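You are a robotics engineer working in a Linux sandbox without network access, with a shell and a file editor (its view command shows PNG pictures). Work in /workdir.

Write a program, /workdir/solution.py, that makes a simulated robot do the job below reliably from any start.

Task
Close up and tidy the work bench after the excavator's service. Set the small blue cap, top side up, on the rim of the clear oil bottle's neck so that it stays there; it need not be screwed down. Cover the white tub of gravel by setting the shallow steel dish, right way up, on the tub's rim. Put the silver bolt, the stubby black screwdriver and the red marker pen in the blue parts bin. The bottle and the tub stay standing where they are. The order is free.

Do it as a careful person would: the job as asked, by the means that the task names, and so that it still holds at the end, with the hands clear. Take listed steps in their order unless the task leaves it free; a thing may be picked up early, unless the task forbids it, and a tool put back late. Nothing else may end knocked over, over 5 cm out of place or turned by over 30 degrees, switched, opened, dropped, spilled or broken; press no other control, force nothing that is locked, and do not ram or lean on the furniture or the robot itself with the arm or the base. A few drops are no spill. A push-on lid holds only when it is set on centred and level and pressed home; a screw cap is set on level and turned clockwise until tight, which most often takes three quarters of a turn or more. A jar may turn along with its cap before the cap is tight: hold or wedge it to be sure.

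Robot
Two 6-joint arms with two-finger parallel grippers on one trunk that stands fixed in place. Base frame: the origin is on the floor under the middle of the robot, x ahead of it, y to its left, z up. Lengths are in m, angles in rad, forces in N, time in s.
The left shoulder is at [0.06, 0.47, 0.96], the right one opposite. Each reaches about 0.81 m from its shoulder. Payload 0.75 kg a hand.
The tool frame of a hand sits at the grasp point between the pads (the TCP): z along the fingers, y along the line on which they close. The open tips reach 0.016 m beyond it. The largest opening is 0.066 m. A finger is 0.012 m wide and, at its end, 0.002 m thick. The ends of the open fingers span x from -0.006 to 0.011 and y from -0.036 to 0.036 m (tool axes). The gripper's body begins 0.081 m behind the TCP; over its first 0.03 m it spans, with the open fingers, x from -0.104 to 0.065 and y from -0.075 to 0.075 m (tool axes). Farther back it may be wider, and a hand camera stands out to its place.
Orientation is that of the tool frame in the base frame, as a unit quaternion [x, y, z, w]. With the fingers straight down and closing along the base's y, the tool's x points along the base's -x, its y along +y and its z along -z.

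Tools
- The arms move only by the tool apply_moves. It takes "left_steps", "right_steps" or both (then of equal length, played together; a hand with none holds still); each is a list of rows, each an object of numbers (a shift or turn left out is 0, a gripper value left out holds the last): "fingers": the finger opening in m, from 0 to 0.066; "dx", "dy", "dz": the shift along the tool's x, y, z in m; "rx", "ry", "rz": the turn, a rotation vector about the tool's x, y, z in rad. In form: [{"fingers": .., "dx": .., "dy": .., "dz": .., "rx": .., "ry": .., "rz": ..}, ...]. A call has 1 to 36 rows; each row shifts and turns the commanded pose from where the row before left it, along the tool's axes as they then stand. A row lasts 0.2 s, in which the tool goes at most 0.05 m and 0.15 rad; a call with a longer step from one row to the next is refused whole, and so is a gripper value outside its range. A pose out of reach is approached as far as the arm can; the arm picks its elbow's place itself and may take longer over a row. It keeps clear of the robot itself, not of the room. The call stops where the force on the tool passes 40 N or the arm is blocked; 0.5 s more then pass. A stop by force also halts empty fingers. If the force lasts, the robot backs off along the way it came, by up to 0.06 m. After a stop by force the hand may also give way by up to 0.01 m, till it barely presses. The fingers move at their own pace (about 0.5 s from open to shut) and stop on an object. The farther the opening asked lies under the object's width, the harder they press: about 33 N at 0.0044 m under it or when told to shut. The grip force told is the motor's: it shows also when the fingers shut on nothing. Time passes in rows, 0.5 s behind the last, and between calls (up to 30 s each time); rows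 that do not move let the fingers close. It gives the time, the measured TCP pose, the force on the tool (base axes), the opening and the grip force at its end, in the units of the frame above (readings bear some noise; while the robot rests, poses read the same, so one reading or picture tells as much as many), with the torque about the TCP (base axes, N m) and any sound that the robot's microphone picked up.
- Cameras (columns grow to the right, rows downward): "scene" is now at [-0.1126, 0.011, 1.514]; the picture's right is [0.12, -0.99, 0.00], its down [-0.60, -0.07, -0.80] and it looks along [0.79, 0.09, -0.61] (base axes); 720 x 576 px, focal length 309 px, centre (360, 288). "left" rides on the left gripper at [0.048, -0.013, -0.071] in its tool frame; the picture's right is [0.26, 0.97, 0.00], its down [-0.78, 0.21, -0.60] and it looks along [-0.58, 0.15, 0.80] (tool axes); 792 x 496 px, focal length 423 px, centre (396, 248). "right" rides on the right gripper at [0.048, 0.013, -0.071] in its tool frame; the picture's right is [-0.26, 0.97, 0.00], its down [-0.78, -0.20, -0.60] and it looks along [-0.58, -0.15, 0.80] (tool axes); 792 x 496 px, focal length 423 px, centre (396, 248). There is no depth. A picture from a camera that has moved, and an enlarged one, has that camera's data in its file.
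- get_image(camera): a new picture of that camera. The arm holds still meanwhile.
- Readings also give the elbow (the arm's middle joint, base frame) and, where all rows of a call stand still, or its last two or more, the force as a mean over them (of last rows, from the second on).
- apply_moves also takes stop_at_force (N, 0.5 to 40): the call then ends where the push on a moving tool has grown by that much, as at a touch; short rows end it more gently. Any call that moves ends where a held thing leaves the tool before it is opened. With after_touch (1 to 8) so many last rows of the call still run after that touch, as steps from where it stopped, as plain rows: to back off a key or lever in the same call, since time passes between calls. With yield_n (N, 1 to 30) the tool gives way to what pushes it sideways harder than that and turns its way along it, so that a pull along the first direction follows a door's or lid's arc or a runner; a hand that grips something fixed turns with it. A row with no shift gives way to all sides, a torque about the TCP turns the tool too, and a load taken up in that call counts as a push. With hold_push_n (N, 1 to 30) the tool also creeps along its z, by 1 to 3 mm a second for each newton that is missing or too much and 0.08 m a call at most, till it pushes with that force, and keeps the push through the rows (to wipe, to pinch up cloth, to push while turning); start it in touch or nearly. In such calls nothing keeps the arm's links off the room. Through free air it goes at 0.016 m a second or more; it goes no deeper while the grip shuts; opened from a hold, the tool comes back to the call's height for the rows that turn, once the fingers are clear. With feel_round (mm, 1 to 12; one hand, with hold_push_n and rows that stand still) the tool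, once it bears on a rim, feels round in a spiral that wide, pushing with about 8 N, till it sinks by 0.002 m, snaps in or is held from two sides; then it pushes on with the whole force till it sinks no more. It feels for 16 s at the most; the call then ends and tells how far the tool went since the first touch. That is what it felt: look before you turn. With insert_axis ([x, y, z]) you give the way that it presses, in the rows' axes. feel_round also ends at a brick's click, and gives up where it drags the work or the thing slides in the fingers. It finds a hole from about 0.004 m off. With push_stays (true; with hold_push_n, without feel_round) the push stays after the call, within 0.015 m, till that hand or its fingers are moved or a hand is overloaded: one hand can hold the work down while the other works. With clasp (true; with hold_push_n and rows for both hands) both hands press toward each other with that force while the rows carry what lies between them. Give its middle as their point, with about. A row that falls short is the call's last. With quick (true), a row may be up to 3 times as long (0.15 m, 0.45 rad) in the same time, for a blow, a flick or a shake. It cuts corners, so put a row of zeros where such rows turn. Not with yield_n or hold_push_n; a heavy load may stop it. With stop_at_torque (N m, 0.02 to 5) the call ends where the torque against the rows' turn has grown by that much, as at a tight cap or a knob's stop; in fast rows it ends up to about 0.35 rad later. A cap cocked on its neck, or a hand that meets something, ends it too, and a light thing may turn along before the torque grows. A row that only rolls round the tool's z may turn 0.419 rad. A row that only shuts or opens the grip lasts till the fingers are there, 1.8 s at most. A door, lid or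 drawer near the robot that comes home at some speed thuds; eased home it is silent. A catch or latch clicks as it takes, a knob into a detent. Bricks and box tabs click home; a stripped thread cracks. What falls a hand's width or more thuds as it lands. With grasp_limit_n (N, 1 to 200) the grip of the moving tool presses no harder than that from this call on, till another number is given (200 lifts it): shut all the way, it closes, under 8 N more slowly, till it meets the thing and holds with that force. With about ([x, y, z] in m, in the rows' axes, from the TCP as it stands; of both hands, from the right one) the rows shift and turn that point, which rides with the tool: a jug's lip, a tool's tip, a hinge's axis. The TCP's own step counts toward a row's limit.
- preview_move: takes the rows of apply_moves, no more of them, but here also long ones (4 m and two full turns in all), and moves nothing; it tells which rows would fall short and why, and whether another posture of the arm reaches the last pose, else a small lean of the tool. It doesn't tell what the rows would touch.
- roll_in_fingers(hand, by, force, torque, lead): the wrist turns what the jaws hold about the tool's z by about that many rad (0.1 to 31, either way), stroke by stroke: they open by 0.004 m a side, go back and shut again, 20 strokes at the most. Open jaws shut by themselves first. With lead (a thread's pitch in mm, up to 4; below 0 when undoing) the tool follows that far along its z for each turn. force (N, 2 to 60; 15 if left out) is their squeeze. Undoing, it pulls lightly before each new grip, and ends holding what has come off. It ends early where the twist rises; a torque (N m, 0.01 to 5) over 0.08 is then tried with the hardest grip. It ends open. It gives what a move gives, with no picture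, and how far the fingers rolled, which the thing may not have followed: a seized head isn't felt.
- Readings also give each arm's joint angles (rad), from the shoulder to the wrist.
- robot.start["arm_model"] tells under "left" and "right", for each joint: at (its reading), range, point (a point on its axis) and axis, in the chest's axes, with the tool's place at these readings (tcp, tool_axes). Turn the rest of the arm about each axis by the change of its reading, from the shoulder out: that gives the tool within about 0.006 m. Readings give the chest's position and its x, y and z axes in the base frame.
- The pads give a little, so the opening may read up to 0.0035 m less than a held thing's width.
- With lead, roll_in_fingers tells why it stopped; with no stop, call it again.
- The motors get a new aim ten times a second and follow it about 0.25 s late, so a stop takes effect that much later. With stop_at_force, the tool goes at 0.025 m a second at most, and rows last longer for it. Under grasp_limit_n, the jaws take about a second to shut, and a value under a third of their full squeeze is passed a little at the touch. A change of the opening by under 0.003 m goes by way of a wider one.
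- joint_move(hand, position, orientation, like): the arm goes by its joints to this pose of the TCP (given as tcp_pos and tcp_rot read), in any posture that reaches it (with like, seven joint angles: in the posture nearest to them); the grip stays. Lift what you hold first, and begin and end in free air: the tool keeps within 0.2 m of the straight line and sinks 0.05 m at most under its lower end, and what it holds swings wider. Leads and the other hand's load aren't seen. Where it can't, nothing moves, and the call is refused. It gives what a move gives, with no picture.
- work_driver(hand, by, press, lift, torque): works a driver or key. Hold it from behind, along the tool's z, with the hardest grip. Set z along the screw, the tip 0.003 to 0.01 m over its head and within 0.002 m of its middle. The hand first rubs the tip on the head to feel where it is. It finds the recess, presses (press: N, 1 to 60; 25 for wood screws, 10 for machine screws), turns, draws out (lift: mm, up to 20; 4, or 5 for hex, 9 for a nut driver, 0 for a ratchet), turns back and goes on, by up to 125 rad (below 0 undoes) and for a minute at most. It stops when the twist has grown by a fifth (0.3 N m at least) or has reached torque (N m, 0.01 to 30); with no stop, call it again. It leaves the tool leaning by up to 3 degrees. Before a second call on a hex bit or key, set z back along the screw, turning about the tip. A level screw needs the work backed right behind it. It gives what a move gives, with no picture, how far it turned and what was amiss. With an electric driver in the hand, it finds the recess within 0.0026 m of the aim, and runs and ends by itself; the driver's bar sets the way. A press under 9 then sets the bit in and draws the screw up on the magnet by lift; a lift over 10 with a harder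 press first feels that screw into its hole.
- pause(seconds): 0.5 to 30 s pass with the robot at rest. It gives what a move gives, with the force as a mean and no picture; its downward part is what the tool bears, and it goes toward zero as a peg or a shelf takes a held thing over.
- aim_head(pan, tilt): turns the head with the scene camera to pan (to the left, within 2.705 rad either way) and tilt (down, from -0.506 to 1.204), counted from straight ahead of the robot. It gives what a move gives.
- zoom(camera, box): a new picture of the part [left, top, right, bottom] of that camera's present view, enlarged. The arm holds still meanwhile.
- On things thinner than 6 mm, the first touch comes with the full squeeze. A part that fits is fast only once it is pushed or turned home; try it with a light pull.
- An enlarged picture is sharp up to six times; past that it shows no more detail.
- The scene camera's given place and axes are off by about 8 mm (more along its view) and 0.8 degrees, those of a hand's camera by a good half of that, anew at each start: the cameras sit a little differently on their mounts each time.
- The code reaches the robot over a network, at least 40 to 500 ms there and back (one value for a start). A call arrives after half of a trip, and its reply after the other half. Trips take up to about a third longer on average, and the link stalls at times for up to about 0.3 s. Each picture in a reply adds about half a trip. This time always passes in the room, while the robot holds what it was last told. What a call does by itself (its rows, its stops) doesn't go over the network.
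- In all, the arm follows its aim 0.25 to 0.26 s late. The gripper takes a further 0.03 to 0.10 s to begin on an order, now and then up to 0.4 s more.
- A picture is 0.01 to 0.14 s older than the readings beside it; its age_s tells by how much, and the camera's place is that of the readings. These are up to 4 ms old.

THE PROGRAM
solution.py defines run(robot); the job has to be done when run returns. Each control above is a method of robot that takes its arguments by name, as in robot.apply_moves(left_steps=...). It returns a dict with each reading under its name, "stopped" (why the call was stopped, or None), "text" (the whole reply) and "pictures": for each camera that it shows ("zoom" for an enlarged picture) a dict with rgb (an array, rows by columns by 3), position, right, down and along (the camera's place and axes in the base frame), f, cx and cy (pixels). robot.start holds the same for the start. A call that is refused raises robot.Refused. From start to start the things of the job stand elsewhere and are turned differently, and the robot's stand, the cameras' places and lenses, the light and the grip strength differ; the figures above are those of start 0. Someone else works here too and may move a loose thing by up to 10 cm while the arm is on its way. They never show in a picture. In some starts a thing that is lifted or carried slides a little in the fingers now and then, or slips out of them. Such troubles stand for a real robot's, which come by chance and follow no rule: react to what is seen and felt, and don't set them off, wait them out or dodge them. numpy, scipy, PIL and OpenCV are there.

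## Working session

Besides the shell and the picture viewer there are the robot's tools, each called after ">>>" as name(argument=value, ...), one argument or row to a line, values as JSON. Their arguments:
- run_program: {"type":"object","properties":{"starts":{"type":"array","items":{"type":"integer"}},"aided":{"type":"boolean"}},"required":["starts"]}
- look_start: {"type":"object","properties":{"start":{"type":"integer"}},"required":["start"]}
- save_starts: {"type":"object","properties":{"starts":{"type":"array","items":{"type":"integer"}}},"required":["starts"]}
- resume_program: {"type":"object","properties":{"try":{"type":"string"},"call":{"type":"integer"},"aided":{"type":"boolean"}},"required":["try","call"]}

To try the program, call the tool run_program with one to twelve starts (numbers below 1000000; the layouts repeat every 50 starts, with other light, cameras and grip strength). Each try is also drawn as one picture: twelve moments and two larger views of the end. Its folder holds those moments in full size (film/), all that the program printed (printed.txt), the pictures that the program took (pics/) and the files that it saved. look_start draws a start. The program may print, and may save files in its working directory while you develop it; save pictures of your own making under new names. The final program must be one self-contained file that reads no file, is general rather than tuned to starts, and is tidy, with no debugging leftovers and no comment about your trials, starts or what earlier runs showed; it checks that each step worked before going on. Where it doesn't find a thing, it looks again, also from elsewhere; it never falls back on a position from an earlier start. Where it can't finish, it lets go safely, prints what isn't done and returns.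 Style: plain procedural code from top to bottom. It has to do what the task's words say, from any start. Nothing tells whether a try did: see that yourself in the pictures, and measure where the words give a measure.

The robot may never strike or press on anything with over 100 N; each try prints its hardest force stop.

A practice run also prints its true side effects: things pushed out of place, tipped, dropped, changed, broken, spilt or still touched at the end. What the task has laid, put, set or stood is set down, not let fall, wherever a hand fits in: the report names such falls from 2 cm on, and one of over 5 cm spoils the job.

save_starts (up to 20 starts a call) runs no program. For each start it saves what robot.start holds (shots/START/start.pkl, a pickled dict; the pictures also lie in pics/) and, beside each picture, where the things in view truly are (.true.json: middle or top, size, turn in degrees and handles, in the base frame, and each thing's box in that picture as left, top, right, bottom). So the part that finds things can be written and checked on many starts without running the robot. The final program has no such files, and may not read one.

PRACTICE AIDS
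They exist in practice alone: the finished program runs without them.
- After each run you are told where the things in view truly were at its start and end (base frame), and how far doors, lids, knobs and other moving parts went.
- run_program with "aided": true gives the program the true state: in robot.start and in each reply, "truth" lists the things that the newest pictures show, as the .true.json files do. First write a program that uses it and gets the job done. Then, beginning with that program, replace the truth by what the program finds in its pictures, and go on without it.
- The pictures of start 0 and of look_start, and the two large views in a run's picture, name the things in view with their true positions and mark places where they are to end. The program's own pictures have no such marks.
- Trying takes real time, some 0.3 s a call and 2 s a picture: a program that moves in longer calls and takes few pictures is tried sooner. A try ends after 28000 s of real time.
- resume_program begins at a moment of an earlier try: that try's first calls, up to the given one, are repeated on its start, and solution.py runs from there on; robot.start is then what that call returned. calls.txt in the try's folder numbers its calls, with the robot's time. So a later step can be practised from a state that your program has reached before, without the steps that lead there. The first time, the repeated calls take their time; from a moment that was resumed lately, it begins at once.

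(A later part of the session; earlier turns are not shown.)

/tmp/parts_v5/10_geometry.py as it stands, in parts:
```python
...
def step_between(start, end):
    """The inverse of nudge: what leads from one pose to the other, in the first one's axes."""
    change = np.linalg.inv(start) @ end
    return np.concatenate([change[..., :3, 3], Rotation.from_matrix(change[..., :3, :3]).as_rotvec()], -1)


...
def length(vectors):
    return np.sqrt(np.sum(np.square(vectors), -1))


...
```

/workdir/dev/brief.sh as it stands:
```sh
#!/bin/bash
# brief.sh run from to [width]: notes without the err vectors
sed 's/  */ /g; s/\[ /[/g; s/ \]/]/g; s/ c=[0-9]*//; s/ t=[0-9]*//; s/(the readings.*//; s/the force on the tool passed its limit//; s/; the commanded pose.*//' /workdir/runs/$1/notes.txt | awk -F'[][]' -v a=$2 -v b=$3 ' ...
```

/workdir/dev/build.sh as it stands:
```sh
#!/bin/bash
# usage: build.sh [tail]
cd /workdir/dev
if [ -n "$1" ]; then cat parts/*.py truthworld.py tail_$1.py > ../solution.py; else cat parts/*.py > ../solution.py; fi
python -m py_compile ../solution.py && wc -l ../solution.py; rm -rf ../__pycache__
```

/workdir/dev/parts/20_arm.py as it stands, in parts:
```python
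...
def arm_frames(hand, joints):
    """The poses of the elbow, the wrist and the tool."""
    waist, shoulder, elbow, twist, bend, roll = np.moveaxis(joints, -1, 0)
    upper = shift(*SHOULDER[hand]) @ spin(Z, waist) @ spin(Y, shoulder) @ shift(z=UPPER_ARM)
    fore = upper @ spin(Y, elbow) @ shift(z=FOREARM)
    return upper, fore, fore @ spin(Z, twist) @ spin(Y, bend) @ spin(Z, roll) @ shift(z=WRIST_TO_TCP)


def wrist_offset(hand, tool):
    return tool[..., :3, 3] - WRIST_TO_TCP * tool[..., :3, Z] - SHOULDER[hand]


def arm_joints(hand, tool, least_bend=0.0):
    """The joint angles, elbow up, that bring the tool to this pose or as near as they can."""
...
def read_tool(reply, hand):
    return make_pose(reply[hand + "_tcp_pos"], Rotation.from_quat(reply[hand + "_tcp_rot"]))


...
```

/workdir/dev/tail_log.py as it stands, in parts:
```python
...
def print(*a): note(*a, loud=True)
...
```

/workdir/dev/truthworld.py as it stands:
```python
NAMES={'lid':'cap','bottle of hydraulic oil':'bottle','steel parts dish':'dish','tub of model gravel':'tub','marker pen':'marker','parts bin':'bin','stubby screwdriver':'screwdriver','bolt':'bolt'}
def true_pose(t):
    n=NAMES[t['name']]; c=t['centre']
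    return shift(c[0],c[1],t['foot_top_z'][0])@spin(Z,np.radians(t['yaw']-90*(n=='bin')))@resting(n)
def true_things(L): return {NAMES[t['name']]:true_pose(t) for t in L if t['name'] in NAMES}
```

>>> run_program(
  starts=[88,138,188,77,80,75,56,83],
  aided=true,
)

```text
start 88: the program ran to its end; ended at 520 s after 234 calls; force stops 1, the hardest at 40 N; side effects: none; picture: runs/034_start88/film.png
truly, at the start (base frame, m): lid middle [0.59, -0.35, 0.908], turned -90.0 degrees; bottle of hydraulic oil middle [0.676, -0.28, 0.994], turned -9.0 degrees; steel parts dish middle [0.67, 0.11, 0.921], turned -90.0 degrees; tub of model gravel middle [0.497, -0.117, 0.943], turned -102.0 degrees; marker pen middle [0.539, 0.505, 0.909], turned -5.0 degrees; parts bin middle [0.674, 0.333, 0.962], turned 112.0 degrees; stubby screwdriver middle [0.45, 0.284, 0.916], turned -64.0 degrees; bolt middle [0.52, 0.082, 0.909], turned 21.0 degrees
truly, at the end (base frame, m): lid middle [0.676, -0.28, 1.086], turned -48.0 degrees; bottle of hydraulic oil middle [0.676, -0.28, 0.994], turned -9.0 degrees; steel parts dish middle [0.498, -0.117, 0.996], turned -121.0 degrees; tub of model gravel middle [0.497, -0.117, 0.943], turned -102.0 degrees; parts bin middle [0.669, 0.333, 0.962], turned 112.0 degrees; stubby screwdriver middle [0.747, 0.349, 0.92], turned 119.0 degrees
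truly, parts that move: kitchen scale tare button slides from 0 (shut) to 2 (open) mm: -0 at the start, -0 to -0 on the way, -0 at the end; left bench drawer slides from 0 (shut) to 340 (open) mm: 0 at the start, 0 to 0 on the way, 0 at the end; right bench drawer slides from 0 (shut) to 340 (open) mm: 0 at the start, 0 to 0 on the way, 0 at the end; charger start key slides from 0 (shut) to 2 (open) mm: -0 at the start, -0 to -0 on the way, -0 at the end; right stick sideways turns from 0 (shut) to 25 (open) degrees: -0 at the start, -0 to -0 on the way, -0 at the end; left stick sideways turns from 0 (shut) to 25 (open) degrees: -0 at the start, -0 to -0 on the way, -0 at the end; oil flow dial turns from -120 (shut) to 120 (open) degrees: 0 at the start, 0 to 0 on the way, 0 at the end; transmitter power switch slides from -12 (shut) to 0 (open) mm: -0 at the start, -0 to -0 on the way, -0 at the end
[147 t=358 c=123] Setback: the dish cannot be set down there with this grip.
[234 t=517 c=159] end: real 1048 views 101

start 138: the program ran to its end; ended at 822 s after 351 calls; force stops 2, the hardest at 40 N; side effects: none; picture: runs/034_start138/film.png
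truly, at the start (base frame, m): lid middle [0.59, -0.35, 0.908], turned -90.0 degrees; bottle of hydraulic oil middle [0.676, -0.28, 0.994], turned -9.0 degrees; steel parts dish middle [0.67, 0.11, 0.921], turned -90.0 degrees; tub of model gravel middle [0.497, -0.117, 0.943], turned -102.0 degrees; marker pen middle [0.539, 0.505, 0.909], turned -5.0 degrees; parts bin middle [0.674, 0.333, 0.962], turned 112.0 degrees; stubby screwdriver middle [0.45, 0.284, 0.916], turned -64.0 degrees; bolt middle [0.52, 0.082, 0.909], turned 21.0 degrees
truly, at the end (base frame, m): lid middle [0.676, -0.28, 1.086], turned -111.0 degrees; bottle of hydraulic oil middle [0.676, -0.28, 0.994], turned -9.0 degrees; steel parts dish middle [0.5, -0.116, 0.996], turned -100.0 degrees; tub of model gravel middle [0.497, -0.117, 0.943], turned -102.0 degrees; parts bin middle [0.674, 0.333, 0.962], turned 111.0 degrees
truly, parts that move: kitchen scale tare button slides from 0 (shut) to 2 (open) mm: -0 at the start, -0 to -0 on the way, -0 at the end; left bench drawer slides from 0 (shut) to 340 (open) mm: 0 at the start, 0 to 0 on the way, 0 at the end; right bench drawer slides from 0 (shut) to 340 (open) mm: 0 at the start, 0 to 0 on the way, 0 at the end; charger start key slides from 0 (shut) to 2 (open) mm: -0 at the start, -0 to -0 on the way, -0 at the end; oil flow dial turns from -120 (shut) to 120 (open) degrees: 0 at the start, 0 to 0 on the way, 0 at the end; right stick turns from 0 (shut) to 25 (open) degrees: 0 at the start, 0 to 0 on the way, 0 at the end; right stick sideways turns from 0 (shut) to 25 (open) degrees: -0 at the start, -0 to -0 on the way, -0 at the end; right track lever turns from 0 (shut) to 25 (open) degrees: 0 at the start, 0 to 0 on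 the way, 0 at the end
[178 t=418 c=108] Setback: the dish cannot be set down there with this grip.
[184 t=428 c=110] Setback: the dish cannot be set down there with this grip.
[235 t=538 c=141] Setback: the dish has to be gripped in another way.
[254 t=593 c=150] Setback: the right arm was stopped: stopped in row 14 (right hand): the force on the tool passed its limit at 40 N (the readings are from after the stop); the commanded pose is now the measured one.
[351 t=818 c=172] end: real 1630 views 147

start 188: the program ran to its end; ended at 826 s after 376 calls; force stops 10, the hardest at 40 N; side effects: none; picture: runs/034_start188/film.png
truly, at the start (base frame, m): lid middle [0.59, -0.35, 0.908], turned -90.0 degrees; bottle of hydraulic oil middle [0.676, -0.28, 0.994], turned -9.0 degrees; steel parts dish middle [0.67, 0.11, 0.921], turned -90.0 degrees; tub of model gravel middle [0.497, -0.117, 0.943], turned -102.0 degrees; marker pen middle [0.539, 0.505, 0.909], turned -5.0 degrees; parts bin middle [0.674, 0.333, 0.962], turned 112.0 degrees; stubby screwdriver middle [0.45, 0.284, 0.916], turned -64.0 degrees; bolt middle [0.52, 0.082, 0.909], turned 21.0 degrees
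truly, at the end (base frame, m): lid middle [0.676, -0.28, 1.086], turned -146.0 degrees; bottle of hydraulic oil middle [0.676, -0.28, 0.994], turned -9.0 degrees; steel parts dish middle [0.5, -0.119, 0.996], turned -118.0 degrees; tub of model gravel middle [0.498, -0.116, 0.943], turned -102.0 degrees; parts bin middle [0.674, 0.333, 0.962], turned 111.0 degrees; stubby screwdriver middle [0.765, 0.357, 0.918], turned 93.0 degrees
truly, parts that move: kitchen scale tare button slides from 0 (shut) to 2 (open) mm: -0 at the start, -0 to -0 on the way, -0 at the end; left bench drawer slides from 0 (shut) to 340 (open) mm: 0 at the start, 0 to 0 on the way, 0 at the end; right bench drawer slides from 0 (shut) to 340 (open) mm: 0 at the start, 0 to 0 on the way, 0 at the end; charger start key slides from 0 (shut) to 2 (open) mm: -0 at the start, -0 to -0 on the way, -0 at the end; oil flow dial turns from -120 (shut) to 120 (open) degrees: 0 at the start, 0 to 0 on the way, 0 at the end; transmitter power switch slides from -12 (shut) to 0 (open) mm: -0 at the start, -0 to -0 on the way, -0 at the end; right stick turns from 0 (shut) to 25 (open) degrees: 0 at the start, 0 to 0 on the way, 0 at the end; right stick sideways turns from 0 (shut) to 25 (open) degrees: -0 at the start, -0 to -0 on the way, -0 at the end
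[81 t=190 c=68] Setback: the screwdriver is not where it was expected.
[193 t=386 c=105] Setback: the dish cannot be set down there with this grip.
[194 t=390 c=105] Setback: the left arm was stopped: stopped in row 6 (left hand): the force on the tool passed its limit at 40 N (the readings are from after the stop); the commanded pose is now the measured one.
[196 t=390 c=107] Setback: the dish cannot be set down there with this grip.
[197 t=394 c=107] Setback: the left arm was stopped: stopped in row 8 (left hand): the force on the tool passed its limit at 40 N (the readings are from after the stop); the commanded pose is now the measured one.
[200 t=397 c=108] Setback: the left arm was stopped: stopped in row 7 (left hand): the force on the tool passed its limit at 40 N (the readings are from after the stop); the commanded pose is now the measured one.
[201 t=399 c=108] Setback: the left arm was stopped: stopped in row 6 (left hand): the force on the tool passed its limit at 40 N (the readings are from after the stop); the commanded pose is now the measured one.
[204 t=401 c=109] Setback: the left arm was stopped: stopped in row 5 (left hand): the force on the tool passed its limit at 40 N (the readings are from after the stop); the commanded pose is now the measured one.
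[205 t=404 c=109] Setback: the left arm was stopped: stopped in row 9 (left hand): the force on the tool passed its limit at 40 N (the readings are from after the stop); the commanded pose is now the measured one.
[208 t=414 c=113] Setback: the left arm was stopped: stopped in row 8 (left hand): the force on the tool passed its limit at 40 N (the readings are from after the stop); the commanded pose is now the measured one.
[209 t=424 c=117] Setback: the left arm was stopped: stopped in row 28 (left hand): the force on the tool passed its limit at 40 N (the readings are from after the stop); the commanded pose is now the measured one.
[210 t=432 c=120] Setback: the left arm was stopped: stopped in row 19 (left hand): the force on the tool passed its limit at 40 N (the readings are from after the stop); the commanded pose is now the measured one.
[220 t=489 c=126] Setback: the dish is not where it was expected.
[376 t=825 c=293] Not done: the dish is not on the tub.
[376 t=825 c=294] end: real 1652 views 145

start 77: the program ran to its end; ended at 570 s after 278 calls; force stops 8, the hardest at 40 N; side effects: none; picture: runs/034_start77/film.png
truly, at the start (base frame, m): lid middle [0.54, -0.4, 0.908], turned -90.0 degrees; bottle of hydraulic oil middle [0.487, -0.28, 0.994], turned -47.0 degrees; steel parts dish middle [0.62, 0.06, 0.921], turned -90.0 degrees; tub of model gravel middle [0.603, -0.145, 0.943], turned -100.0 degrees; marker pen middle [0.513, 0.451, 0.909], turned 171.0 degrees; parts bin middle [0.478, 0.274, 0.962], turned 117.0 degrees; stubby screwdriver middle [0.481, 0.117, 0.916], turned -1.0 degrees; bolt middle [0.465, 0.051, 0.909], turned 111.0 degrees; kitchen scale tare button middle [0.634, 0.455, 0.919],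 slid to -0.0 (shut 0.0, open 0.002)
truly, at the end (base frame, m): lid middle [0.487, -0.28, 1.086], turned -133.0 degrees; bottle of hydraulic oil middle [0.487, -0.28, 0.994], turned -47.0 degrees; steel parts dish middle [0.603, -0.144, 0.996], turned -138.0 degrees; tub of model gravel middle [0.603, -0.145, 0.943], turned -100.0 degrees; marker pen middle [0.472, 0.273, 0.912], turned 132.0 degrees; parts bin middle [0.478, 0.274, 0.962], turned 116.0 degrees; stubby screwdriver middle [0.51, 0.28, 0.92], turned -74.0 degrees
truly, parts that move: kitchen scale tare button slides from 0 (shut) to 2 (open) mm: -0 at the start, -0 to -0 on the way, -0 at the end; left bench drawer slides from 0 (shut) to 340 (open) mm: 0 at the start, 0 to 0 on the way, 0 at the end; charger start key slides from 0 (shut) to 2 (open) mm: -0 at the start, -0 to -0 on the way, -0 at the end; right bench drawer slides from 0 (shut) to 340 (open) mm: 0 at the start, 0 to 0 on the way, 0 at the end; oil flow dial turns from -120 (shut) to 120 (open) degrees: 0 at the start, 0 to 0 on the way, 0 at the end; right stick turns from 0 (shut) to 25 (open) degrees: 0 at the start, 0 to 0 on the way, 0 at the end; right stick sideways turns from 0 (shut) to 25 (open) degrees: -0 at the start, -0 to -0 on the way, -0 at the end; right track lever turns from 0 (shut) to 25 (open) degrees: 0 at the start, 0 to 0 on the way, 0 at the end
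[153 t=306 c=70] Setback: the right arm was stopped: stopped in row 7 (right hand): the force on the tool passed its limit at 40 N (the readings are from after the stop); the commanded pose is now the measured one.
[154 t=308 c=70] Setback: the right arm was stopped: stopped in row 8 (right hand): the force on the tool passed its limit at 40 N (the readings are from after the stop); the commanded pose is now the measured one.
[157 t=312 c=71] Setback: the right arm was stopped: stopped in row 9 (right hand): the force on the tool passed its limit at 40 N (the readings are from after the stop); the commanded pose is now the measured one.
[158 t=314 c=71] Setback: the right arm was stopped: stopped in row 8 (right hand): the force on the tool passed its limit at 40 N (the readings are from after the stop); the commanded pose is now the measured one.
[161 t=318 c=72] Setback: the right arm was stopped: stopped in row 7 (right hand): the force on the tool passed its limit at 40 N (the readings are from after the stop); the commanded pose is now the measured one.
[162 t=320 c=73] Setback: the right arm was stopped: stopped in row 8 (right hand): the force on the tool passed its limit at 40 N (the readings are from after the stop); the commanded pose is now the measured one.
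[165 t=323 c=74] Setback: the right arm was stopped: stopped in row 8 (right hand): the force on the tool passed its limit at 40 N (the readings are from after the stop); the commanded pose is now the measured one.
[278 t=569 c=130] end: real 1127 views 119

start 80: the program ran to its end; ended at 432 s after 234 calls; force stops 0; side effects: none; picture: runs/034_start80/film.png
truly, at the start (base frame, m): lid middle [0.54, -0.35, 0.908], turned -90.0 degrees; bottle of hydraulic oil middle [0.45, -0.316, 0.994], turned 3.0 degrees; steel parts dish middle [0.618, 0.119, 0.921], turned 169.0 degrees; tub of model gravel middle [0.554, -0.156, 0.943], turned -153.0 degrees; marker pen middle [0.461, 0.521, 0.909], turned 175.0 degrees; parts bin middle [0.587, 0.328, 0.962], turned 90.0 degrees; stubby screwdriver middle [0.446, 0.177, 0.916], turned -179.0 degrees; bolt middle [0.416, 0.102, 0.909], turned -52.0 degrees; kitchen scale tare button middle [0.634, 0.505, 0.919], slid to -0.0 (shut 0.0, open 0.002); left bench drawer middle [0.518, 0.365, 0.789], slid to 0.0 (shut 0.0, open 0.34)
truly, at the end (base frame, m): lid middle [0.45, -0.316, 1.086], turned -147.0 degrees; bottle of hydraulic oil middle [0.45, -0.316, 0.994], turned 3.0 degrees; steel parts dish middle [0.556, -0.157, 0.996], turned 97.0 degrees; tub of model gravel middle [0.554, -0.156, 0.943], turned -153.0 degrees; parts bin middle [0.587, 0.328, 0.962], turned 90.0 degrees; stubby screwdriver middle [0.622, 0.32, 0.92], turned 90.0 degrees; left bench drawer middle [0.518, 0.365, 0.789], slid to 0.0 (shut 0.0, open 0.34)
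truly, parts that move: kitchen scale tare button slides from 0 (shut) to 2 (open) mm: -0 at the start, -0 to -0 on the way, -0 at the end; left bench drawer slides from 0 (shut) to 340 (open) mm: 0 at the start, 0 to 0 on the way, 0 at the end; right bench drawer slides from 0 (shut) to 340 (open) mm: 0 at the start, 0 to 0 on the way, 0 at the end; oil flow dial turns from -120 (shut) to 120 (open) degrees: 0 at the start, 0 to 0 on the way, 0 at the end; charger start key slides from 0 (shut) to 2 (open) mm: -0 at the start, -0 to -0 on the way, -0 at the end; right stick sideways turns from 0 (shut) to 25 (open) degrees: -0 at the start, -0 to -0 on the way, -0 at the end; left stick sideways turns from 0 (shut) to 25 (open) degrees: -0 at the start, -0 to -0 on the way, -0 at the end; transmitter power switch slides from -12 (shut) to 0 (open) mm: -0 at the start, -0 to -0 on the way, -0 at the end
[234 t=430 c=101] end: real 868 views 106

start 75: the program ran to its end; ended at 523 s after 237 calls; force stops 0; side effects: none; picture: runs/034_start75/film.png
truly, at the start (base frame, m): lid middle [0.54, -0.4, 0.908], turned -90.0 degrees; bottle of hydraulic oil middle [0.473, -0.257, 0.994], turned 169.0 degrees; steel parts dish middle [0.645, 0.069, 0.921], turned -176.0 degrees; tub of model gravel middle [0.591, -0.223, 0.943], turned -6.0 degrees; marker pen middle [0.417, 0.486, 0.909], turned -123.0 degrees; parts bin middle [0.53, 0.292, 0.962], turned -96.0 degrees; stubby screwdriver middle [0.505, 0.085, 0.916], turned -139.0 degrees; bolt middle [0.371, -0.006, 0.909], turned 130.0 degrees; kitchen scale tare button middle [0.634, 0.455, 0.919], slid to -0.0 (shut 0.0, open 0.002)
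truly, at the end (base frame, m): lid middle [0.473, -0.257, 1.086], turned -116.0 degrees; bottle of hydraulic oil middle [0.473, -0.257, 0.994], turned 169.0 degrees; steel parts dish middle [0.594, -0.223, 0.996], turned -149.0 degrees; tub of model gravel middle [0.591, -0.223, 0.943], turned -6.0 degrees; marker pen middle [0.494, 0.296, 0.913], turned -119.0 degrees; parts bin middle [0.53, 0.292, 0.962], turned -96.0 degrees; stubby screwdriver middle [0.551, 0.293, 0.92], turned 83.0 degrees
truly, parts that move: kitchen scale tare button slides from 0 (shut) to 2 (open) mm: -0 at the start, -0 to -0 on the way, -0 at the end; left bench drawer slides from 0 (shut) to 340 (open) mm: 0 at the start, 0 to 0 on the way, 0 at the end; charger start key slides from 0 (shut) to 2 (open) mm: -0 at the start, -0 to -0 on the way, -0 at the end; right bench drawer slides from 0 (shut) to 340 (open) mm: 0 at the start, 0 to 0 on the way, 0 at the end; right stick sideways turns from 0 (shut) to 25 (open) degrees: -0 at the start, -0 to -0 on the way, -0 at the end; left stick sideways turns from 0 (shut) to 25 (open) degrees: -0 at the start, -0 to -0 on the way, -0 at the end; oil flow dial turns from -120 (shut) to 120 (open) degrees: 0 at the start, 0 to 0 on the way, 0 at the end; transmitter power switch slides from -12 (shut) to 0 (open) mm: -0 at the start, -0 to -0 on the way, -0 at the end
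[237 t=519 c=97] end: real 1012 views 103

start 56: the program ran to its end; ended at 535 s after 287 calls; force stops 0; side effects: none; picture: runs/034_start56/film.png
truly, at the start (base frame, m): lid middle [0.49, -0.4, 0.908], turned -90.0 degrees; bottle of hydraulic oil middle [0.44, -0.235, 0.994], turned -74.0 degrees; steel parts dish middle [0.559, 0.066, 0.921], turned -72.0 degrees; tub of model gravel middle [0.49, -0.1, 0.943], turned -90.0 degrees; marker pen middle [0.399, 0.557, 0.909], turned -24.0 degrees; parts bin middle [0.427, 0.358, 0.962], turned -164.0 degrees; stubby screwdriver middle [0.393, 0.015, 0.916], turned 103.0 degrees; bolt middle [0.321, 0.032, 0.909], turned -97.0 degrees
truly, at the end (base frame, m): lid middle [0.44, -0.235, 1.086], turned 1.0 degrees; bottle of hydraulic oil middle [0.44, -0.235, 0.994], turned -74.0 degrees; steel parts dish middle [0.492, -0.099, 0.996], turned -118.0 degrees; tub of model gravel middle [0.49, -0.1, 0.943], turned -90.0 degrees; parts bin middle [0.427, 0.358, 0.962], turned -164.0 degrees; stubby screwdriver middle [0.444, 0.325, 0.92], turned -165.0 degrees; left bench drawer middle [0.468, 0.315, 0.789], slid to 0.0 (shut 0.0, open 0.34)
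truly, parts that move: left bench drawer slides from 0 (shut) to 340 (open) mm: 0 at the start, 0 to 0 on the way, 0 at the end; charger start key slides from 0 (shut) to 2 (open) mm: -0 at the start, -0 to -0 on the way, -0 at the end; kitchen scale tare button slides from 0 (shut) to 2 (open) mm: -0 at the start, -0 to -0 on the way, -0 at the end; right bench drawer slides from 0 (shut) to 340 (open) mm: 0 at the start, 0 to 0 on the way, 0 at the end; oil flow dial turns from -120 (shut) to 120 (open) degrees: 0 at the start, 0 to 0 on the way, 0 at the end; transmitter power switch slides from -12 (shut) to 0 (open) mm: -0 at the start, -0 to -0 on the way, -0 at the end; right stick turns from 0 (shut) to 25 (open) degrees: 0 at the start, 0 to 0 on the way, 0 at the end; right stick sideways turns from 0 (shut) to 25 (open) degrees: -0 at the start, -0 to -0 on the way, -0 at the end
[48 t=101 c=24] Setback: the marker is not where it was expected.
[287 t=534 c=116] end: real 1029 views 122

start 83: the program ran to its end; ended at 555 s after 248 calls; force stops 0; side effects: none; picture: runs/034_start83/film.png
truly, at the start (base frame, m): lid middle [0.54, -0.4, 0.908], turned -90.0 degrees; bottle of hydraulic oil middle [0.495, -0.218, 0.994], turned 172.0 degrees; steel parts dish middle [0.62, 0.06, 0.921], turned -90.0 degrees; tub of model gravel middle [0.54, -0.1, 0.943], turned -90.0 degrees; marker pen middle [0.489, 0.442, 0.909], turned -124.0 degrees; parts bin middle [0.624, 0.252, 0.962], turned 91.0 degrees; stubby screwdriver middle [0.482, 0.1, 0.916], turned -112.0 degrees; bolt middle [0.438, -0.067, 0.909], turned -136.0 degrees; kitchen scale tare button middle [0.634, 0.455, 0.919], slid to -0.0 (shut 0.0, open 0.002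)
truly, at the end (base frame, m): lid middle [0.495, -0.218, 1.086], turned -144.0 degrees; bottle of hydraulic oil middle [0.495, -0.218, 0.994], turned 172.0 degrees; steel parts dish middle [0.54, -0.098, 0.996], turned -141.0 degrees; tub of model gravel middle [0.54, -0.1, 0.943], turned -90.0 degrees; parts bin middle [0.624, 0.254, 0.962], turned 91.0 degrees; stubby screwdriver middle [0.659, 0.252, 0.92], turned -100.0 degrees
truly, parts that move: kitchen scale tare button slides from 0 (shut) to 2 (open) mm: -0 at the start, -0 to -0 on the way, -0 at the end; left bench drawer slides from 0 (shut) to 340 (open) mm: 0 at the start, 0 to 0 on the way, 0 at the end; charger start key slides from 0 (shut) to 2 (open) mm: -0 at the start, -0 to -0 on the way, -0 at the end; right bench drawer slides from 0 (shut) to 340 (open) mm: 0 at the start, 0 to 0 on the way, 0 at the end; oil flow dial turns from -120 (shut) to 120 (open) degrees: 0 at the start, 0 to 0 on the way, 0 at the end; right stick sideways turns from 0 (shut) to 25 (open) degrees: -0 at the start, -0 to -0 on the way, -0 at the end; left stick sideways turns from 0 (shut) to 25 (open) degrees: -0 at the start, -0 to -0 on the way, -0 at the end; transmitter power switch slides from -12 (shut) to 0 (open) mm: -0 at the start, -0 to -0 on the way, -0 at the end
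[248 t=552 c=178] end: real 1140 views 106
```

```bash
cd /workdir/dev; ./brief.sh 034_start188 170 270 220; echo; ./brief.sh 034_start77 135 185 220
```

```text
[171] look 67 tcp [659. 349. 990.] gap 19.4 | bolt 0.28/1.0 0.00/0.0 moved 12.3mm 8d err [-0.8 -7.5 2.3] z 910 tilt 120 
[171] PLAN dish left tub g0 cost 3.17 worst 1.03 lean 47.00
[172] fingers 26.0 -> 26.5
[175] look 69 tcp [593. 72. 1047.] gap 26.5 | dish 0.14/0.4 0.13/0.7 moved 0.6mm 0d err [-1.8 -8.2 0.] z 921 tilt 0 
[176] settle [2.4 -1.4 -0.4]
[178] look 71 tcp [596. 70. 962.] gap 26.5 | dish 0.18/0.5 0.04/0.3 moved 0.5mm 0d err [-1.3 -8. 0.] z 921 tilt 0 
[178] settle [2.1 -1.1 -0.6]
[181] look 73 tcp [602. 75. 932.] gap 26.5 | dish 0.15/0.3 0.04/0.3 moved 0.0mm 0d err [-1.3 -8. 0.] z 921 tilt 0 
[182] settle [0.2 0.3 -0.1]
[183] fingers 0.0 -> 2.8
[186] look 75 tcp [603. 76. 943.] gap 2.9 | tub 0.00/0.0 0.44/1.0 moved 0.0mm 0d err [-3.5 -7.5 -0.5] z 943 tilt 0 | dish 0.02/0.3 0.04/0.3 moved 2.4mm 4d err [-1.5 -8.7 -0.5] z 931 tilt 2 
[189] look 77 tcp [485. -52. 1044.] gap 3.1 | tub 0.05/0.3 0.40/1.0 moved 0.0mm 0d err [-3.5 -7.5 -0.5] z 943 tilt 0 | dish -0.03/0.3 0.02/0.3 moved 0.0mm 0d err [-3.6 -6.8 0.] z 1038 tilt 7 
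[190] TEXT stopped in row 18 (left hand):  at 40 N 
[191] settle [0.5 2.3 -1.5]
[193] look 79 tcp [423. -114. 1028.] gap 2.4 | tub 0.00/0.0 0.17/0.4 moved 1.4mm 0d err [-2.1 -7.8 -0.5] z 943 tilt 0 | dish 0.01/0.3 0.06/0.5 moved 2.5mm 1d err [-4.9 -7.5 0.5] z 1014 tilt 1 
[193] Setback: the dish cannot be set down there with this grip.
[194] TEXT stopped in row 6 (left hand):  at 40 N 
[194] Setback: the left arm was stopped: stopped in row 6 (left hand):  at 40 N 
[196] look 81 tcp [425. -115. 1034.] gap 2.4 | tub 0.00/0.0 0.16/0.4 moved 0.0mm 0d err [-2.1 -7.8 -0.5] z 943 tilt 0 | dish 0.00/0.3 0.07/0.5 moved 0.0mm 0d err [-4.5 -7.8 0.2] z 1022 tilt 2 
[196] Setback: the dish cannot be set down there with this grip.
[197] TEXT stopped in row 8 (left hand):  at 40 N 
[197] Setback: the left arm was stopped: stopped in row 8 (left hand):  at 40 N 
[199] look 83 tcp [426. -116. 1058.] gap 2.4 | dish -0.03/0.3 0.09/0.4 moved 0.0mm 0d err [-4.2 -7.3 0.9] z 1048 tilt 5 
[200] TEXT stopped in row 7 (left hand):  at 40 N 
[200] Setback: the left arm was stopped: stopped in row 7 (left hand):  at 40 N 
[201] TEXT stopped in row 6 (left hand):  at 40 N 
[201] Setback: the left arm was stopped: stopped in row 6 (left hand):  at 40 N 
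[203] look 85 tcp [431. -115. 1059.] gap 2.4 | dish -0.01/0.3 -0.12/0.4 moved 0.0mm 0d err [-4.6 -8.5 11.6] z 1037 tilt 5 
[204] TEXT stopped in row 5 (left hand):  at 40 N 
[204] Setback: the left arm was stopped: stopped in row 5 (left hand):  at 40 N 
[205] TEXT stopped in row 9 (left hand):  at 40 N 
[205] Setback: the left arm was stopped: stopped in row 9 (left hand):  at 40 N 
[206] fingers 26.0 -> 25.6
[207] PLAN dish right tub g0 cost 0.00 worst 0.00 lean 18.00
[208] TEXT stopped in row 8 (left hand):  at 40 N 
[208] Setback: the left arm was stopped: stopped in row 8 (left hand):  at 40 N 
[208] PLAN dish right tub g0 cost 0.00 worst 0.00 lean 18.00
[209] TEXT stopped in row 28 (left hand):  at 40 N 
[209] Setback: the left arm was stopped: stopped in row 28 (left hand):  at 40 N 
[209] PLAN dish right tub g0 cost 0.00 worst 0.00 lean 17.00
[210] TEXT stopped in row 19 (left hand):  at 40 N 
[210] Setback: the left arm was stopped: stopped in row 19 (left hand):  at 40 N 
[210] PLAN dish right tub g0 cost 0.00 worst 0.00 lean 18.00
[217] fingers 26.0 -> 26.0
[220] look 87 tcp [436. -237. 1124.] gap 26.0 | dish -0.19/0.4 -0.39/1.0 moved 0.0mm 0d err [2.3 -4.9 45.4] z 996 tilt 0 {'dish'}
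[220] Setback: the dish is not where it was expected.
[221] fingers 26.0 -> 26.0
[223] fingers 66.0 -> 65.7
[225] fingers 66.0 -> 66.2
[251] search dish LOST
[251] search screwdriver -0.58/1.4 err [-23.8 -4.2 -0.] z 918 tilt 100

[135] fingers 26.0 -> 25.8
[138] look 59 tcp [514. 32. 1018.] gap 25.8 | dish 0.24/0.6 0.27/0.6 moved 0.5mm 0d err [-3. -0.3 0.] z 921 tilt 0 
[140] settle [0.6 0.6 1.3]
[142] look 61 tcp [539. 67. 959.] gap 25.8 | dish 0.13/0.4 0.06/0.4 moved 0.0mm 0d err [-3. -0.3 0.] z 921 tilt 0 
[142] settle [0.3 0.3 1.2]
[145] look 63 tcp [546. 66. 941.] gap 25.8 | dish 0.08/0.3 0.06/0.4 moved 0.0mm 0d err [-3. -0.3 0.] z 921 tilt 0 
[147] settle [0.6 1.2 -1.7]
[148] fingers 0.0 -> 4.8
[151] look 65 tcp [547. 63. 962.] gap 4.8 | tub 0.00/0.0 0.12/0.3 moved 0.0mm 0d err [-3.1 -1.4 -0.5] z 943 tilt 0 | dish 0.06/0.2 0.01/0.4 moved 1.1mm 1d err [-3.2 -1.3 0.2] z 948 tilt 1 
[152] TEXT stopped in row 4 (right hand):  at 40 N 
[153] TEXT stopped in row 7 (right hand):  at 40 N 
[153] Setback: the right arm was stopped: stopped in row 7 (right hand):  at 40 N 
[154] TEXT stopped in row 8 (right hand):  at 40 N 
[154] Setback: the right arm was stopped: stopped in row 8 (right hand):  at 40 N 
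[156] look 67 tcp [552. 65. 957.] gap 4.7 | tub 0.00/0.0 0.19/0.3 moved 0.0mm 0d err [-3.1 -1.4 -0.5] z 943 tilt 0 | dish 0.06/0.2 0.02/0.4 moved 1.7mm 2d err [-3.7 -1.7 0.3] z 942 tilt 4 
[157] TEXT stopped in row 9 (right hand):  at 40 N 
[157] Setback: the right arm was stopped: stopped in row 9 (right hand):  at 40 N 
[158] TEXT stopped in row 8 (right hand):  at 40 N 
[158] Setback: the right arm was stopped: stopped in row 8 (right hand):  at 40 N 
[160] look 69 tcp [559. 70. 962.] gap 4.7 | dish 0.05/0.3 -0.00/0.4 moved 11.6mm 6d err [-3.3 -2. 5.5] z 933 tilt 6 
[161] TEXT stopped in row 7 (right hand):  at 40 N 
[161] Setback: the right arm was stopped: stopped in row 7 (right hand):  at 40 N 
[162] TEXT stopped in row 8 (right hand):  at 40 N 
[162] Setback: the right arm was stopped: stopped in row 8 (right hand):  at 40 N 
[164] look 71 tcp [562. 71. 957.] gap 4.7 | dish 0.07/0.2 0.05/0.5 moved 11.7mm 6d err [-2.6 -1.2 -0.1] z 944 tilt 8 
[165] TEXT stopped in row 8 (right hand):  at 40 N 
[165] Setback: the right arm was stopped: stopped in row 8 (right hand):  at 40 N 
[167] fingers 26.0 -> 26.0
[168] PLAN dish left bench g0 cost 6.11 worst 0.76 lean 37.00
[175] fingers 26.0 -> 26.1
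[178] look 73 tcp [572. 98. 1028.] gap 26.1 | dish 0.29/0.6 0.11/0.5 moved 1.2mm 0d err [-3.6 -0.8 0.] z 921 tilt 0 
[180] settle [-0.4 0. 0.5]
[182] look 75 tcp [580. 123. 961.] gap 26.1 | dish 0.16/0.7 0.08/0.4 moved 0.0mm 0d err [-3.6 -0.8 0.] z 921 tilt 0 
[182] settle [-0. 0.2 0.8]
[185] look 77 tcp [585. 119. 936.] gap 26.1 | dish 0.14/0.5 0.08/0.4 moved 0.0mm 0d err [-3.6 -0.8 0.] z 921 tilt 0 
```

View /workdir/runs/034_start188/film.png

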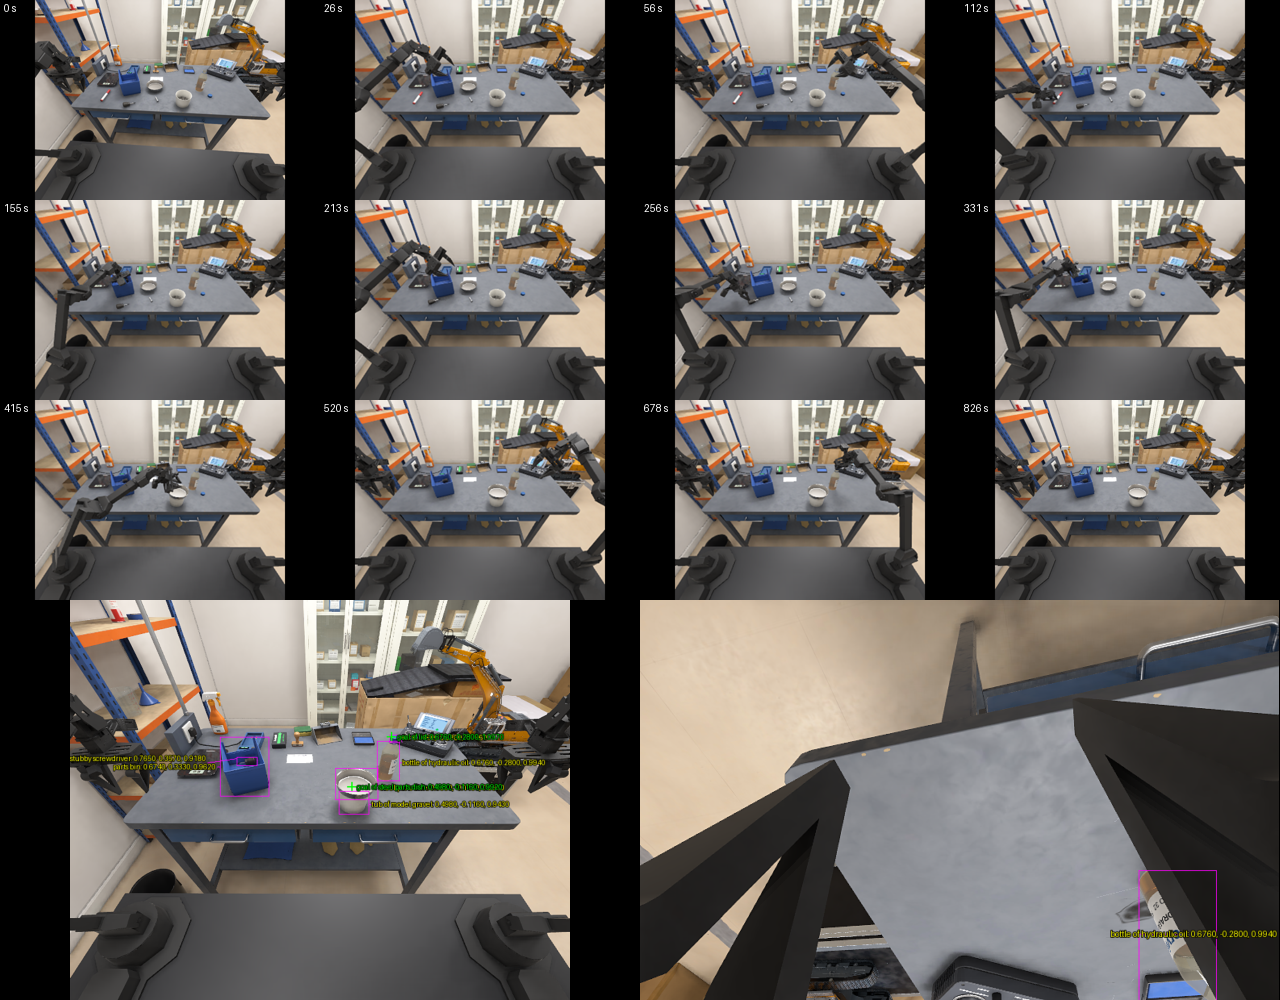

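```bash
cd /workdir/dev; cat tail_probe.py; ls ../runs | grep -E '^03[1-3]'; for r in 032_start88 033_start88; do echo == $r; ls ../runs/$r; cut -c1-200 ../runs/$r/printed.txt | head -60; done; sed -n 150,156p ../runs/034_start77/calls.txt | cut -c1-400
```

```text
import pickle
np.set_printoptions(precision=1, suppress=True, linewidth=200, floatmode='fixed', sign=' ')
def run(robot):
    d = pickle.load(open('/workdir/dev/probe_state.pkl', 'rb')); h = d['hand']
    arm = new_arm(h, pickle.load(open('/workdir/shots/88/start.pkl', 'rb')))
    vars(arm).update(d['arms'][h])
    w = SimpleNamespace(robot=robot, arms={h: arm})
    arm.reading = read_tool(robot.start, h)
    for _ in range(1): hand_view(w, arm)
    arm.reading_checks = np.vstack([arm.reading_checks] + [arm.reading_checks[-3:]] * 20); hand_view(w, arm)
    arm.command = arm.joints
    T0 = shift(z=0.025) @ tool_now(arm)
    move_straight(w, arm, shift(z=0.03) @ T0)
    global drive
    _d = drive; out = []
    def drive(world, arm, path, speed):
        a = arm.joints; c = arm.command; _d(world, arm, path, speed); b = arm.joints; c2 = arm.command
        r = robot.pause(seconds=1.0); q = arm_joints(h, shift(*arm.reading_error[:3]) @ read_tool(r, h) @ shift(*arm.reading_error[3:]))
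        v = hand_view(w, arm)
        J = np.array(r[h + '_joint angles'])[[0, 1, 3, 4, 5, 6]]
        k = [1, 2, 4]
        out.append('want %s got %s later %s pic %s enc %s miss %s' % ((path[-1] - a)[k] * 1000, (b - a)[k] * 1000, (q - b)[k] * 1000, (v.joints - q)[k] * 1000, (J - q)[k] * 1000, (tool_now(arm) - true_tool(arm, path[-1]))[[0, 2], 3] * 1000))
    for dx, dy, dz in ((0, 0, 12), (1, 0, 3), (0, 0, 0), (0, 1, 12), (-1, 0, 3), (1, 0, 0)):
        settle(w, arm, shift(dx / 1000, dy / 1000, dz / 1000) @ T0, 0.0007 if dz == 0 else 0.0015 if dz == 3 else 0.004)
    open('probe.txt', 'w').write('\n'.join(out))
032_start88
033_start88
== 032_start88
calls.txt
film
film.png
pics
printed.txt
solution.py
to 0 0 12
  want [  1.7   1.5  40.4] got [-0.1  1.8 54.9] lead [  1.7 -24.4   4.1] -> [  2.0  18.8   2.4] miss [ 0.5 -1.0 -5.6]
  want [  1.9  -0.3 -14.4] got [  0.4   6.4 -39.0] lead [  2.0  18.8   2.4] -> [  2.0 -18.9   0.1] miss [ 0.6 -0.8  4.4]
to 1 0 3
  want [  1.0   6.5  24.5] got [ 1.5 -3.0 48.0] lead [  2.0 -18.9   0.1] -> [  0.5  19.0   0.1] miss [-1.1  0.5 -2.2]
  want [ -0.5   9.5 -23.4] got [  0.3  11.2 -49.1] lead [  0.5  19.0   0.1] -> [  0.2 -18.9   0.4] miss [-0.6 -0.9  7.7]
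  want [-0.8 -1.8 25.7] got [  0.7   2.4  57.3] lead [  0.2 -18.9   0.4] -> [-0.5 18.1 -1.9] miss [  2.1   1.7 -13.1]
to 0 0 0
  want [ -1.0  -0.8 -31.6] got [ -0.2   3.1 -51.3] lead [-0.5 18.1 -1.9] -> [ -0.3 -19.0  -1.1] miss [-0.7  1.1  4.1]
  want [-0.8 -4.0 19.6] got [ -1.0 -10.4  34.1] lead [ -0.3 -19.0  -1.1] -> [  0.7 -17.5   2.4] miss [-0.4  0.1 -0.8]
  want [  0.2   6.4 -14.5] got [ 1.0 -3.8 -7.9] lead [  0.7 -17.5   2.4] -> [-0.3 19.0 -7.6] miss [-0.7 -0.2  4.9]
  want [-0.8 10.2 -6.6] got [ 0.2 10.2 -4.6] lead [-0.3 19.0 -7.6] -> [-0.5 19.1 -6.5] miss [-0.2  0.7 -0.8]
to 0 1 12
  want [  0.9 -16.3  -2.0] got [ -0.5   4.0 -32.6] lead [-0.5 19.1 -6.5] -> [ -0.0 -19.0   1.6] miss [ 2.1 -0.4 -2.7]
  want [  1.4 -20.3  30.6] got [  2.8 -15.7  16.9] lead [ -0.0 -19.0   1.6] -> [  0.6 -20.0   9.4] miss [-1.3  0.4  0.6]
to -1 0 3
  want [-2.8  6.7 13.7] got [-1.9 -9.7 37.1] lead [  0.6 -20.0   9.4] -> [-2.0 18.9  0.1] miss [-1.3  1.4  3.2]
  want [ -0.9  16.3 -23.4] got [  0.1  20.8 -27.9] lead [-2.0 18.9  0.1] -> [-2.0 17.9 -4.9] miss [ 0.7  0.9 -1.0]
  want [-0.9 -4.5  4.5] got [-0.4  2.5  4.2] lead [-2.0 17.9 -4.9] -> [ -1.6 -19.1   6.1] miss [ 0.2  0.0 -5.3]
  want [-0.5 -7.1  0.3] got [ 0.7 -5.8 -2.4] lead [ -1.6 -19.1   6.1] -> [ -2.0 -19.3   6.0] miss [-0.4 -0.1 -0.3]
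to 1 0 0
  want [-2.3  4.7  2.7] got [-0.1 -1.5 26.2] lead [ -2.0 -19.3   6.0] -> [-2.0 19.1  0.1] miss [ 0.7  1.0 -3.1]
  want [ -2.3   6.2 -23.5] got [ -0.5   2.8 -33.6] lead [-2.0 19.1  0.1] -> [-2.0 19.0 -3.5] miss [-0.9  0.4  5.9]
  want [-1.7  3.4 10.1] got [-3.9 13.8 -7.2] lead [-2.0 19.0 -3.5] -> [-1.5 16.5  6.0] miss [ 0.4 -0.2 -1.4]
to 0 0 12
  want [  2.7 -27.9  17.3] got [ -2.1 -25.1  22.0] lead [-1.5 16.5  6.0] -> [  2.0 -19.6   4.8] miss [ 2.0 -1.6 -2.7]
  want [ 4.8 -2.7 -4.7] got [  5.5  -1.5 -10.8] lead [  2.0 -19.6   4.8] -> [  1.8 -18.9  -4.5] miss [-0.5  0.4  1.0]
to 0 0 3
  want [-0.6 11.2  6.1] got [  0.8  12.3   9.2] lead [  1.8 -18.9  -4.5] -> [  1.0  18.8   5.2] miss [-0.3  0.2 -2.3]
  want [-1.5 -1.2 -3.1] got [  1.8   2.4 -22.1] lead [  1.0  18.8   5.2] -> [ -2.0 -19.0  -1.3] miss [ 0.2  0.9  4.8]
  want [-3.3 -3.6 18.9] got [ -1.9 -10.5  39.1] lead [ -2.0 -19.0  -1.3] -> [ -2.0 -17.3   1.0] miss [-0.2  1.4 -2.1]
to -1 -1 0
  want [ -2.7   9.9 -20.2] got [ -4.7   8.0 -25.1] lead [ -2.0 -17.3   1.0] -> [-1.5 19.5 -4.8] miss [-0.8 -0.9  2.5]
  want [ 2.0  1.9  4.9] got [ 1.8  5.2  4.2] lead [-1.5 19.5 -4.8] -> [  2.0  18.3   6.2] miss [-0.1 -1.2 -2.7]
  want [ 0.2 -3.3  0.7] got [ 0.8 -6.3 13.8] lead [  2.0  18.3   6.2] -> [  1.2 -18.3  -6.0] miss [ 0.1  0.1 -2.4]
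  want [ -0.6   3.1 -13.1] got [-0.8  1.4 -7.7] lead [  1.2 -18.3  -6.0] -> [ 2.0 19.1 -7.3] miss [ 0.3  0.7 -0.3]
[  2.0  19.1   6.0   2.0   2.0   2.0]
== 033_start88
calls.txt
film
film.png
pics
printed.txt
probe.txt
solution.py
150 302.0 s get_image
151 302.3 s zoom
152 304.5 s apply_moves
153 306.3 s apply_moves
154 308.4 s apply_moves
155 308.5 s get_image
156 308.8 s zoom
```

```bash
cd /workdir/dev; cat tail_force.py; for r in ../runs/029_start138; do ls $r; cut -c1-220 $r/printed.txt | head -70; done
```

```text
np.set_printoptions(precision=2, suppress=True, linewidth=200, floatmode='fixed', sign=' ')
def run(robot):
    r = robot.start
    def show(tag, r):
        T = read_tool(r, 'left'); w = wrist_offset('left', T); u = w / length(w); F = np.array(r['left_ft_force'])
        q = arm_joints('left', T)
        print(tag, 'tcp', (T[:3, 3] * 1000).round(), 'reach %.3f' % length(w), 'sh %.3f el %.3f' % (q[1], q[2]), 'F', F, 'radial %.1f' % (F @ u), (r['stopped'] or '')[:18], flush=True)
        return q
    q = show('start', r)
    def go(tag, dq, n):
        nonlocal q
        cmd = q + np.linspace(0, 1, n + 1)[:, None] * np.array(dq)
        tools = arm_frames('left', cmd)[2]
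        rows = [dict(zip(("dx", "dy", "dz", "rx", "ry", "rz"), s)) for s in step_between(tools[:-1], tools[1:]).tolist()]
        r = robot.apply_moves(left_steps=rows); m = show(tag, r)
        q = m if r['stopped'] else cmd[-1]
    go('shoulder up        ', [0, -0.3, 0, 0, 0.3, 0], 14)
    go('shoulder up        ', [0, -0.15, 0, 0, 0.15, 0], 8)
    for i in range(2):
        go('sh up, elbow bends ', [0, -0.06, 0.08, 0, 0, 0], 6)
        go('sh down, el straight', [0, 0.06, -0.08, 0, 0, 0], 6)
    go('sh down, el bends  ', [0, 0.04, 0.06, 0, 0, 0], 6)
    go('sh up, el straight ', [0, -0.06, -0.06, 0, 0, 0], 6)
    for i in range(8):
        go('sh up, elbow bends ', [0, -0.06, 0.1, 0, 0, 0], 6)
calls.txt
film
film.png
printed.txt
solution.py
start tcp [ 659.00  283.00  964.00] reach 0.590 sh 1.032 el 0.452 F [-34.50   7.00  -8.00] radial -35.9 
shoulder up         tcp [  588.00   294.00  1103.00] reach 0.594 sh 0.794 el 0.401 F [21.60 -4.50  5.80] radial 21.7 
shoulder up         tcp [  529.00   308.00  1175.00] reach 0.590 sh 0.608 el 0.458 F [14.60 -4.00  5.40] radial 14.8 
sh up, elbow bends  tcp [  515.00   310.00  1180.00] reach 0.586 sh 0.563 el 0.509 F [28.60 -4.90 18.20] radial 33.6 
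sh down, el straight tcp [  521.00   309.00  1191.00] reach 0.592 sh 0.593 el 0.424 F [-26.40   4.60 -21.00] radial -33.9 
sh up, elbow bends  tcp [  514.00   310.00  1180.00] reach 0.586 sh 0.561 el 0.512 F [29.50 -5.70 19.30] radial 35.1 
sh down, el straight tcp [  521.00   310.00  1192.00] reach 0.592 sh 0.586 el 0.433 F [-26.00   6.20 -22.10] radial -34.6 
sh down, el bends   tcp [  528.00   308.00  1158.00] reach 0.588 sh 0.626 el 0.481 F [ 5.40 -0.60  7.80] radial 9.2 
sh up, el straight  tcp [  525.00   308.00  1182.00] reach 0.591 sh 0.603 el 0.440 F [ 6.20 -1.50 -2.20] radial 3.2 
sh up, elbow bends  tcp [  508.00   312.00  1184.00] reach 0.584 sh 0.537 el 0.534 F [28.40 -6.00 20.30] radial 35.0 
sh up, elbow bends  tcp [  490.00   316.00  1180.00] reach 0.575 sh 0.475 el 0.638 F [26.30 -5.10 18.40] radial 32.0 
sh up, elbow bends  tcp [  473.00   319.00  1178.00] reach 0.566 sh 0.417 el 0.729 F [24.00 -4.60 14.10] radial 27.2 
sh up, elbow bends  tcp [  452.00   324.00  1172.00] reach 0.554 sh 0.354 el 0.833 F [22.40 -4.40 15.40] radial 26.9 
sh up, elbow bends  tcp [  431.00   328.00  1165.00] reach 0.540 sh 0.291 el 0.939 F [20.30 -4.80 14.30] radial 24.7 
sh up, elbow bends  tcp [  410.00   332.00  1158.00] reach 0.526 sh 0.230 el 1.040 F [18.70 -4.80 11.60] radial 21.6 
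sh up, elbow bends  tcp [  389.00   337.00  1151.00] reach 0.510 sh 0.169 el 1.138 F [17.10 -3.70  9.70] radial 18.9 
sh up, elbow bends  tcp [  367.00   341.00  1142.00] reach 0.494 sh 0.111 el 1.235 F [16.10 -4.70  8.40] radial 17.4 
```

```bash
cd /workdir/dev; cat > tail_force.py <<'EOF'

np.set_printoptions(precision=2, suppress=True, linewidth=200, floatmode='fixed', sign=' ')
H = 'right'
def run(robot):
    r = robot.start
    if H + '_tcp_pos' not in r: r = robot.pause(seconds=0.5)
    def show(tag, r):
        T = read_tool(r, H); w = wrist_offset(H, T); u = w / length(w); F = np.array(r[H + '_ft_force'])
        q = arm_joints(H, T); J = r[H + '_joint angles']
        print(tag, 'tcp', (T[:3, 3] * 1000).round().astype(int), 'sh %.3f el %.3f enc %.3f %.3f' % (q[1], q[2], J[1], J[3]), 'radial %.1f up %.1f' % (F @ u, F[2]), (r['stopped'] or '')[:18], flush=True)
        return q
    S = {'q': show('start', r)}
    def go(tag, ds, de, n):
        cmd = S['q'] + np.linspace(0, 1, n + 1)[:, None] * np.array([0, ds, de, 0, -ds - de, 0])
        tools = arm_frames(H, cmd)[2]
        rows = [dict(zip(("dx", "dy", "dz", "rx", "ry", "rz"), s)) for s in step_between(tools[:-1], tools[1:]).tolist()]
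        r = robot.apply_moves(**{H + '_steps': rows}); m = show('%s %+.2f %+.2f' % (tag, ds, de), r)
        S['q'] = m if r['stopped'] else cmd[-1]
    def jm(ds, de):
        cmd = S['q'] + np.array([0, ds, de, 0, -ds - de, 0]); T = arm_frames(H, cmd)[2]
        t0 = robot.pause(seconds=0.5)['time']
        try:
            r = robot.joint_move(hand=H, position=T[:3, 3].tolist(), orientation=Rotation.from_matrix(T[:3, :3]).as_quat().tolist())
        except robot.Refused as e:
            print('refused', e); return
        m = show('joint %+.2f %+.2f in %.1f s' % (ds, de, r['time'] - t0), r)
        S['q'] = m if r['stopped'] else cmd[-1]
    go('up  ', -0.10, -0.02, 6)
    go('down', 0.05, 0.10, 6)
    go('up  ', -0.10, -0.03, 6)
    go('down', 0.05, 0.10, 6)
    go('up  ', -0.05, -0.10, 6)
    go('down', 0.10, 0.03, 6)
    go('up  ', -0.05, -0.10, 6)
    jm(-0.10, 0.2)
    jm(0.10, -0.2)
    go('rad ', -0.10, 0.2, 12)
    go('rad ', 0.10, -0.2, 12)
    go('rad ', -0.10, 0.2, 3)
    go('rad ', 0.10, -0.2, 3)
    go('rad ', -0.10, 0.2, 30)
EOF
./build.sh force
```

```text
1634 ../solution.py
```

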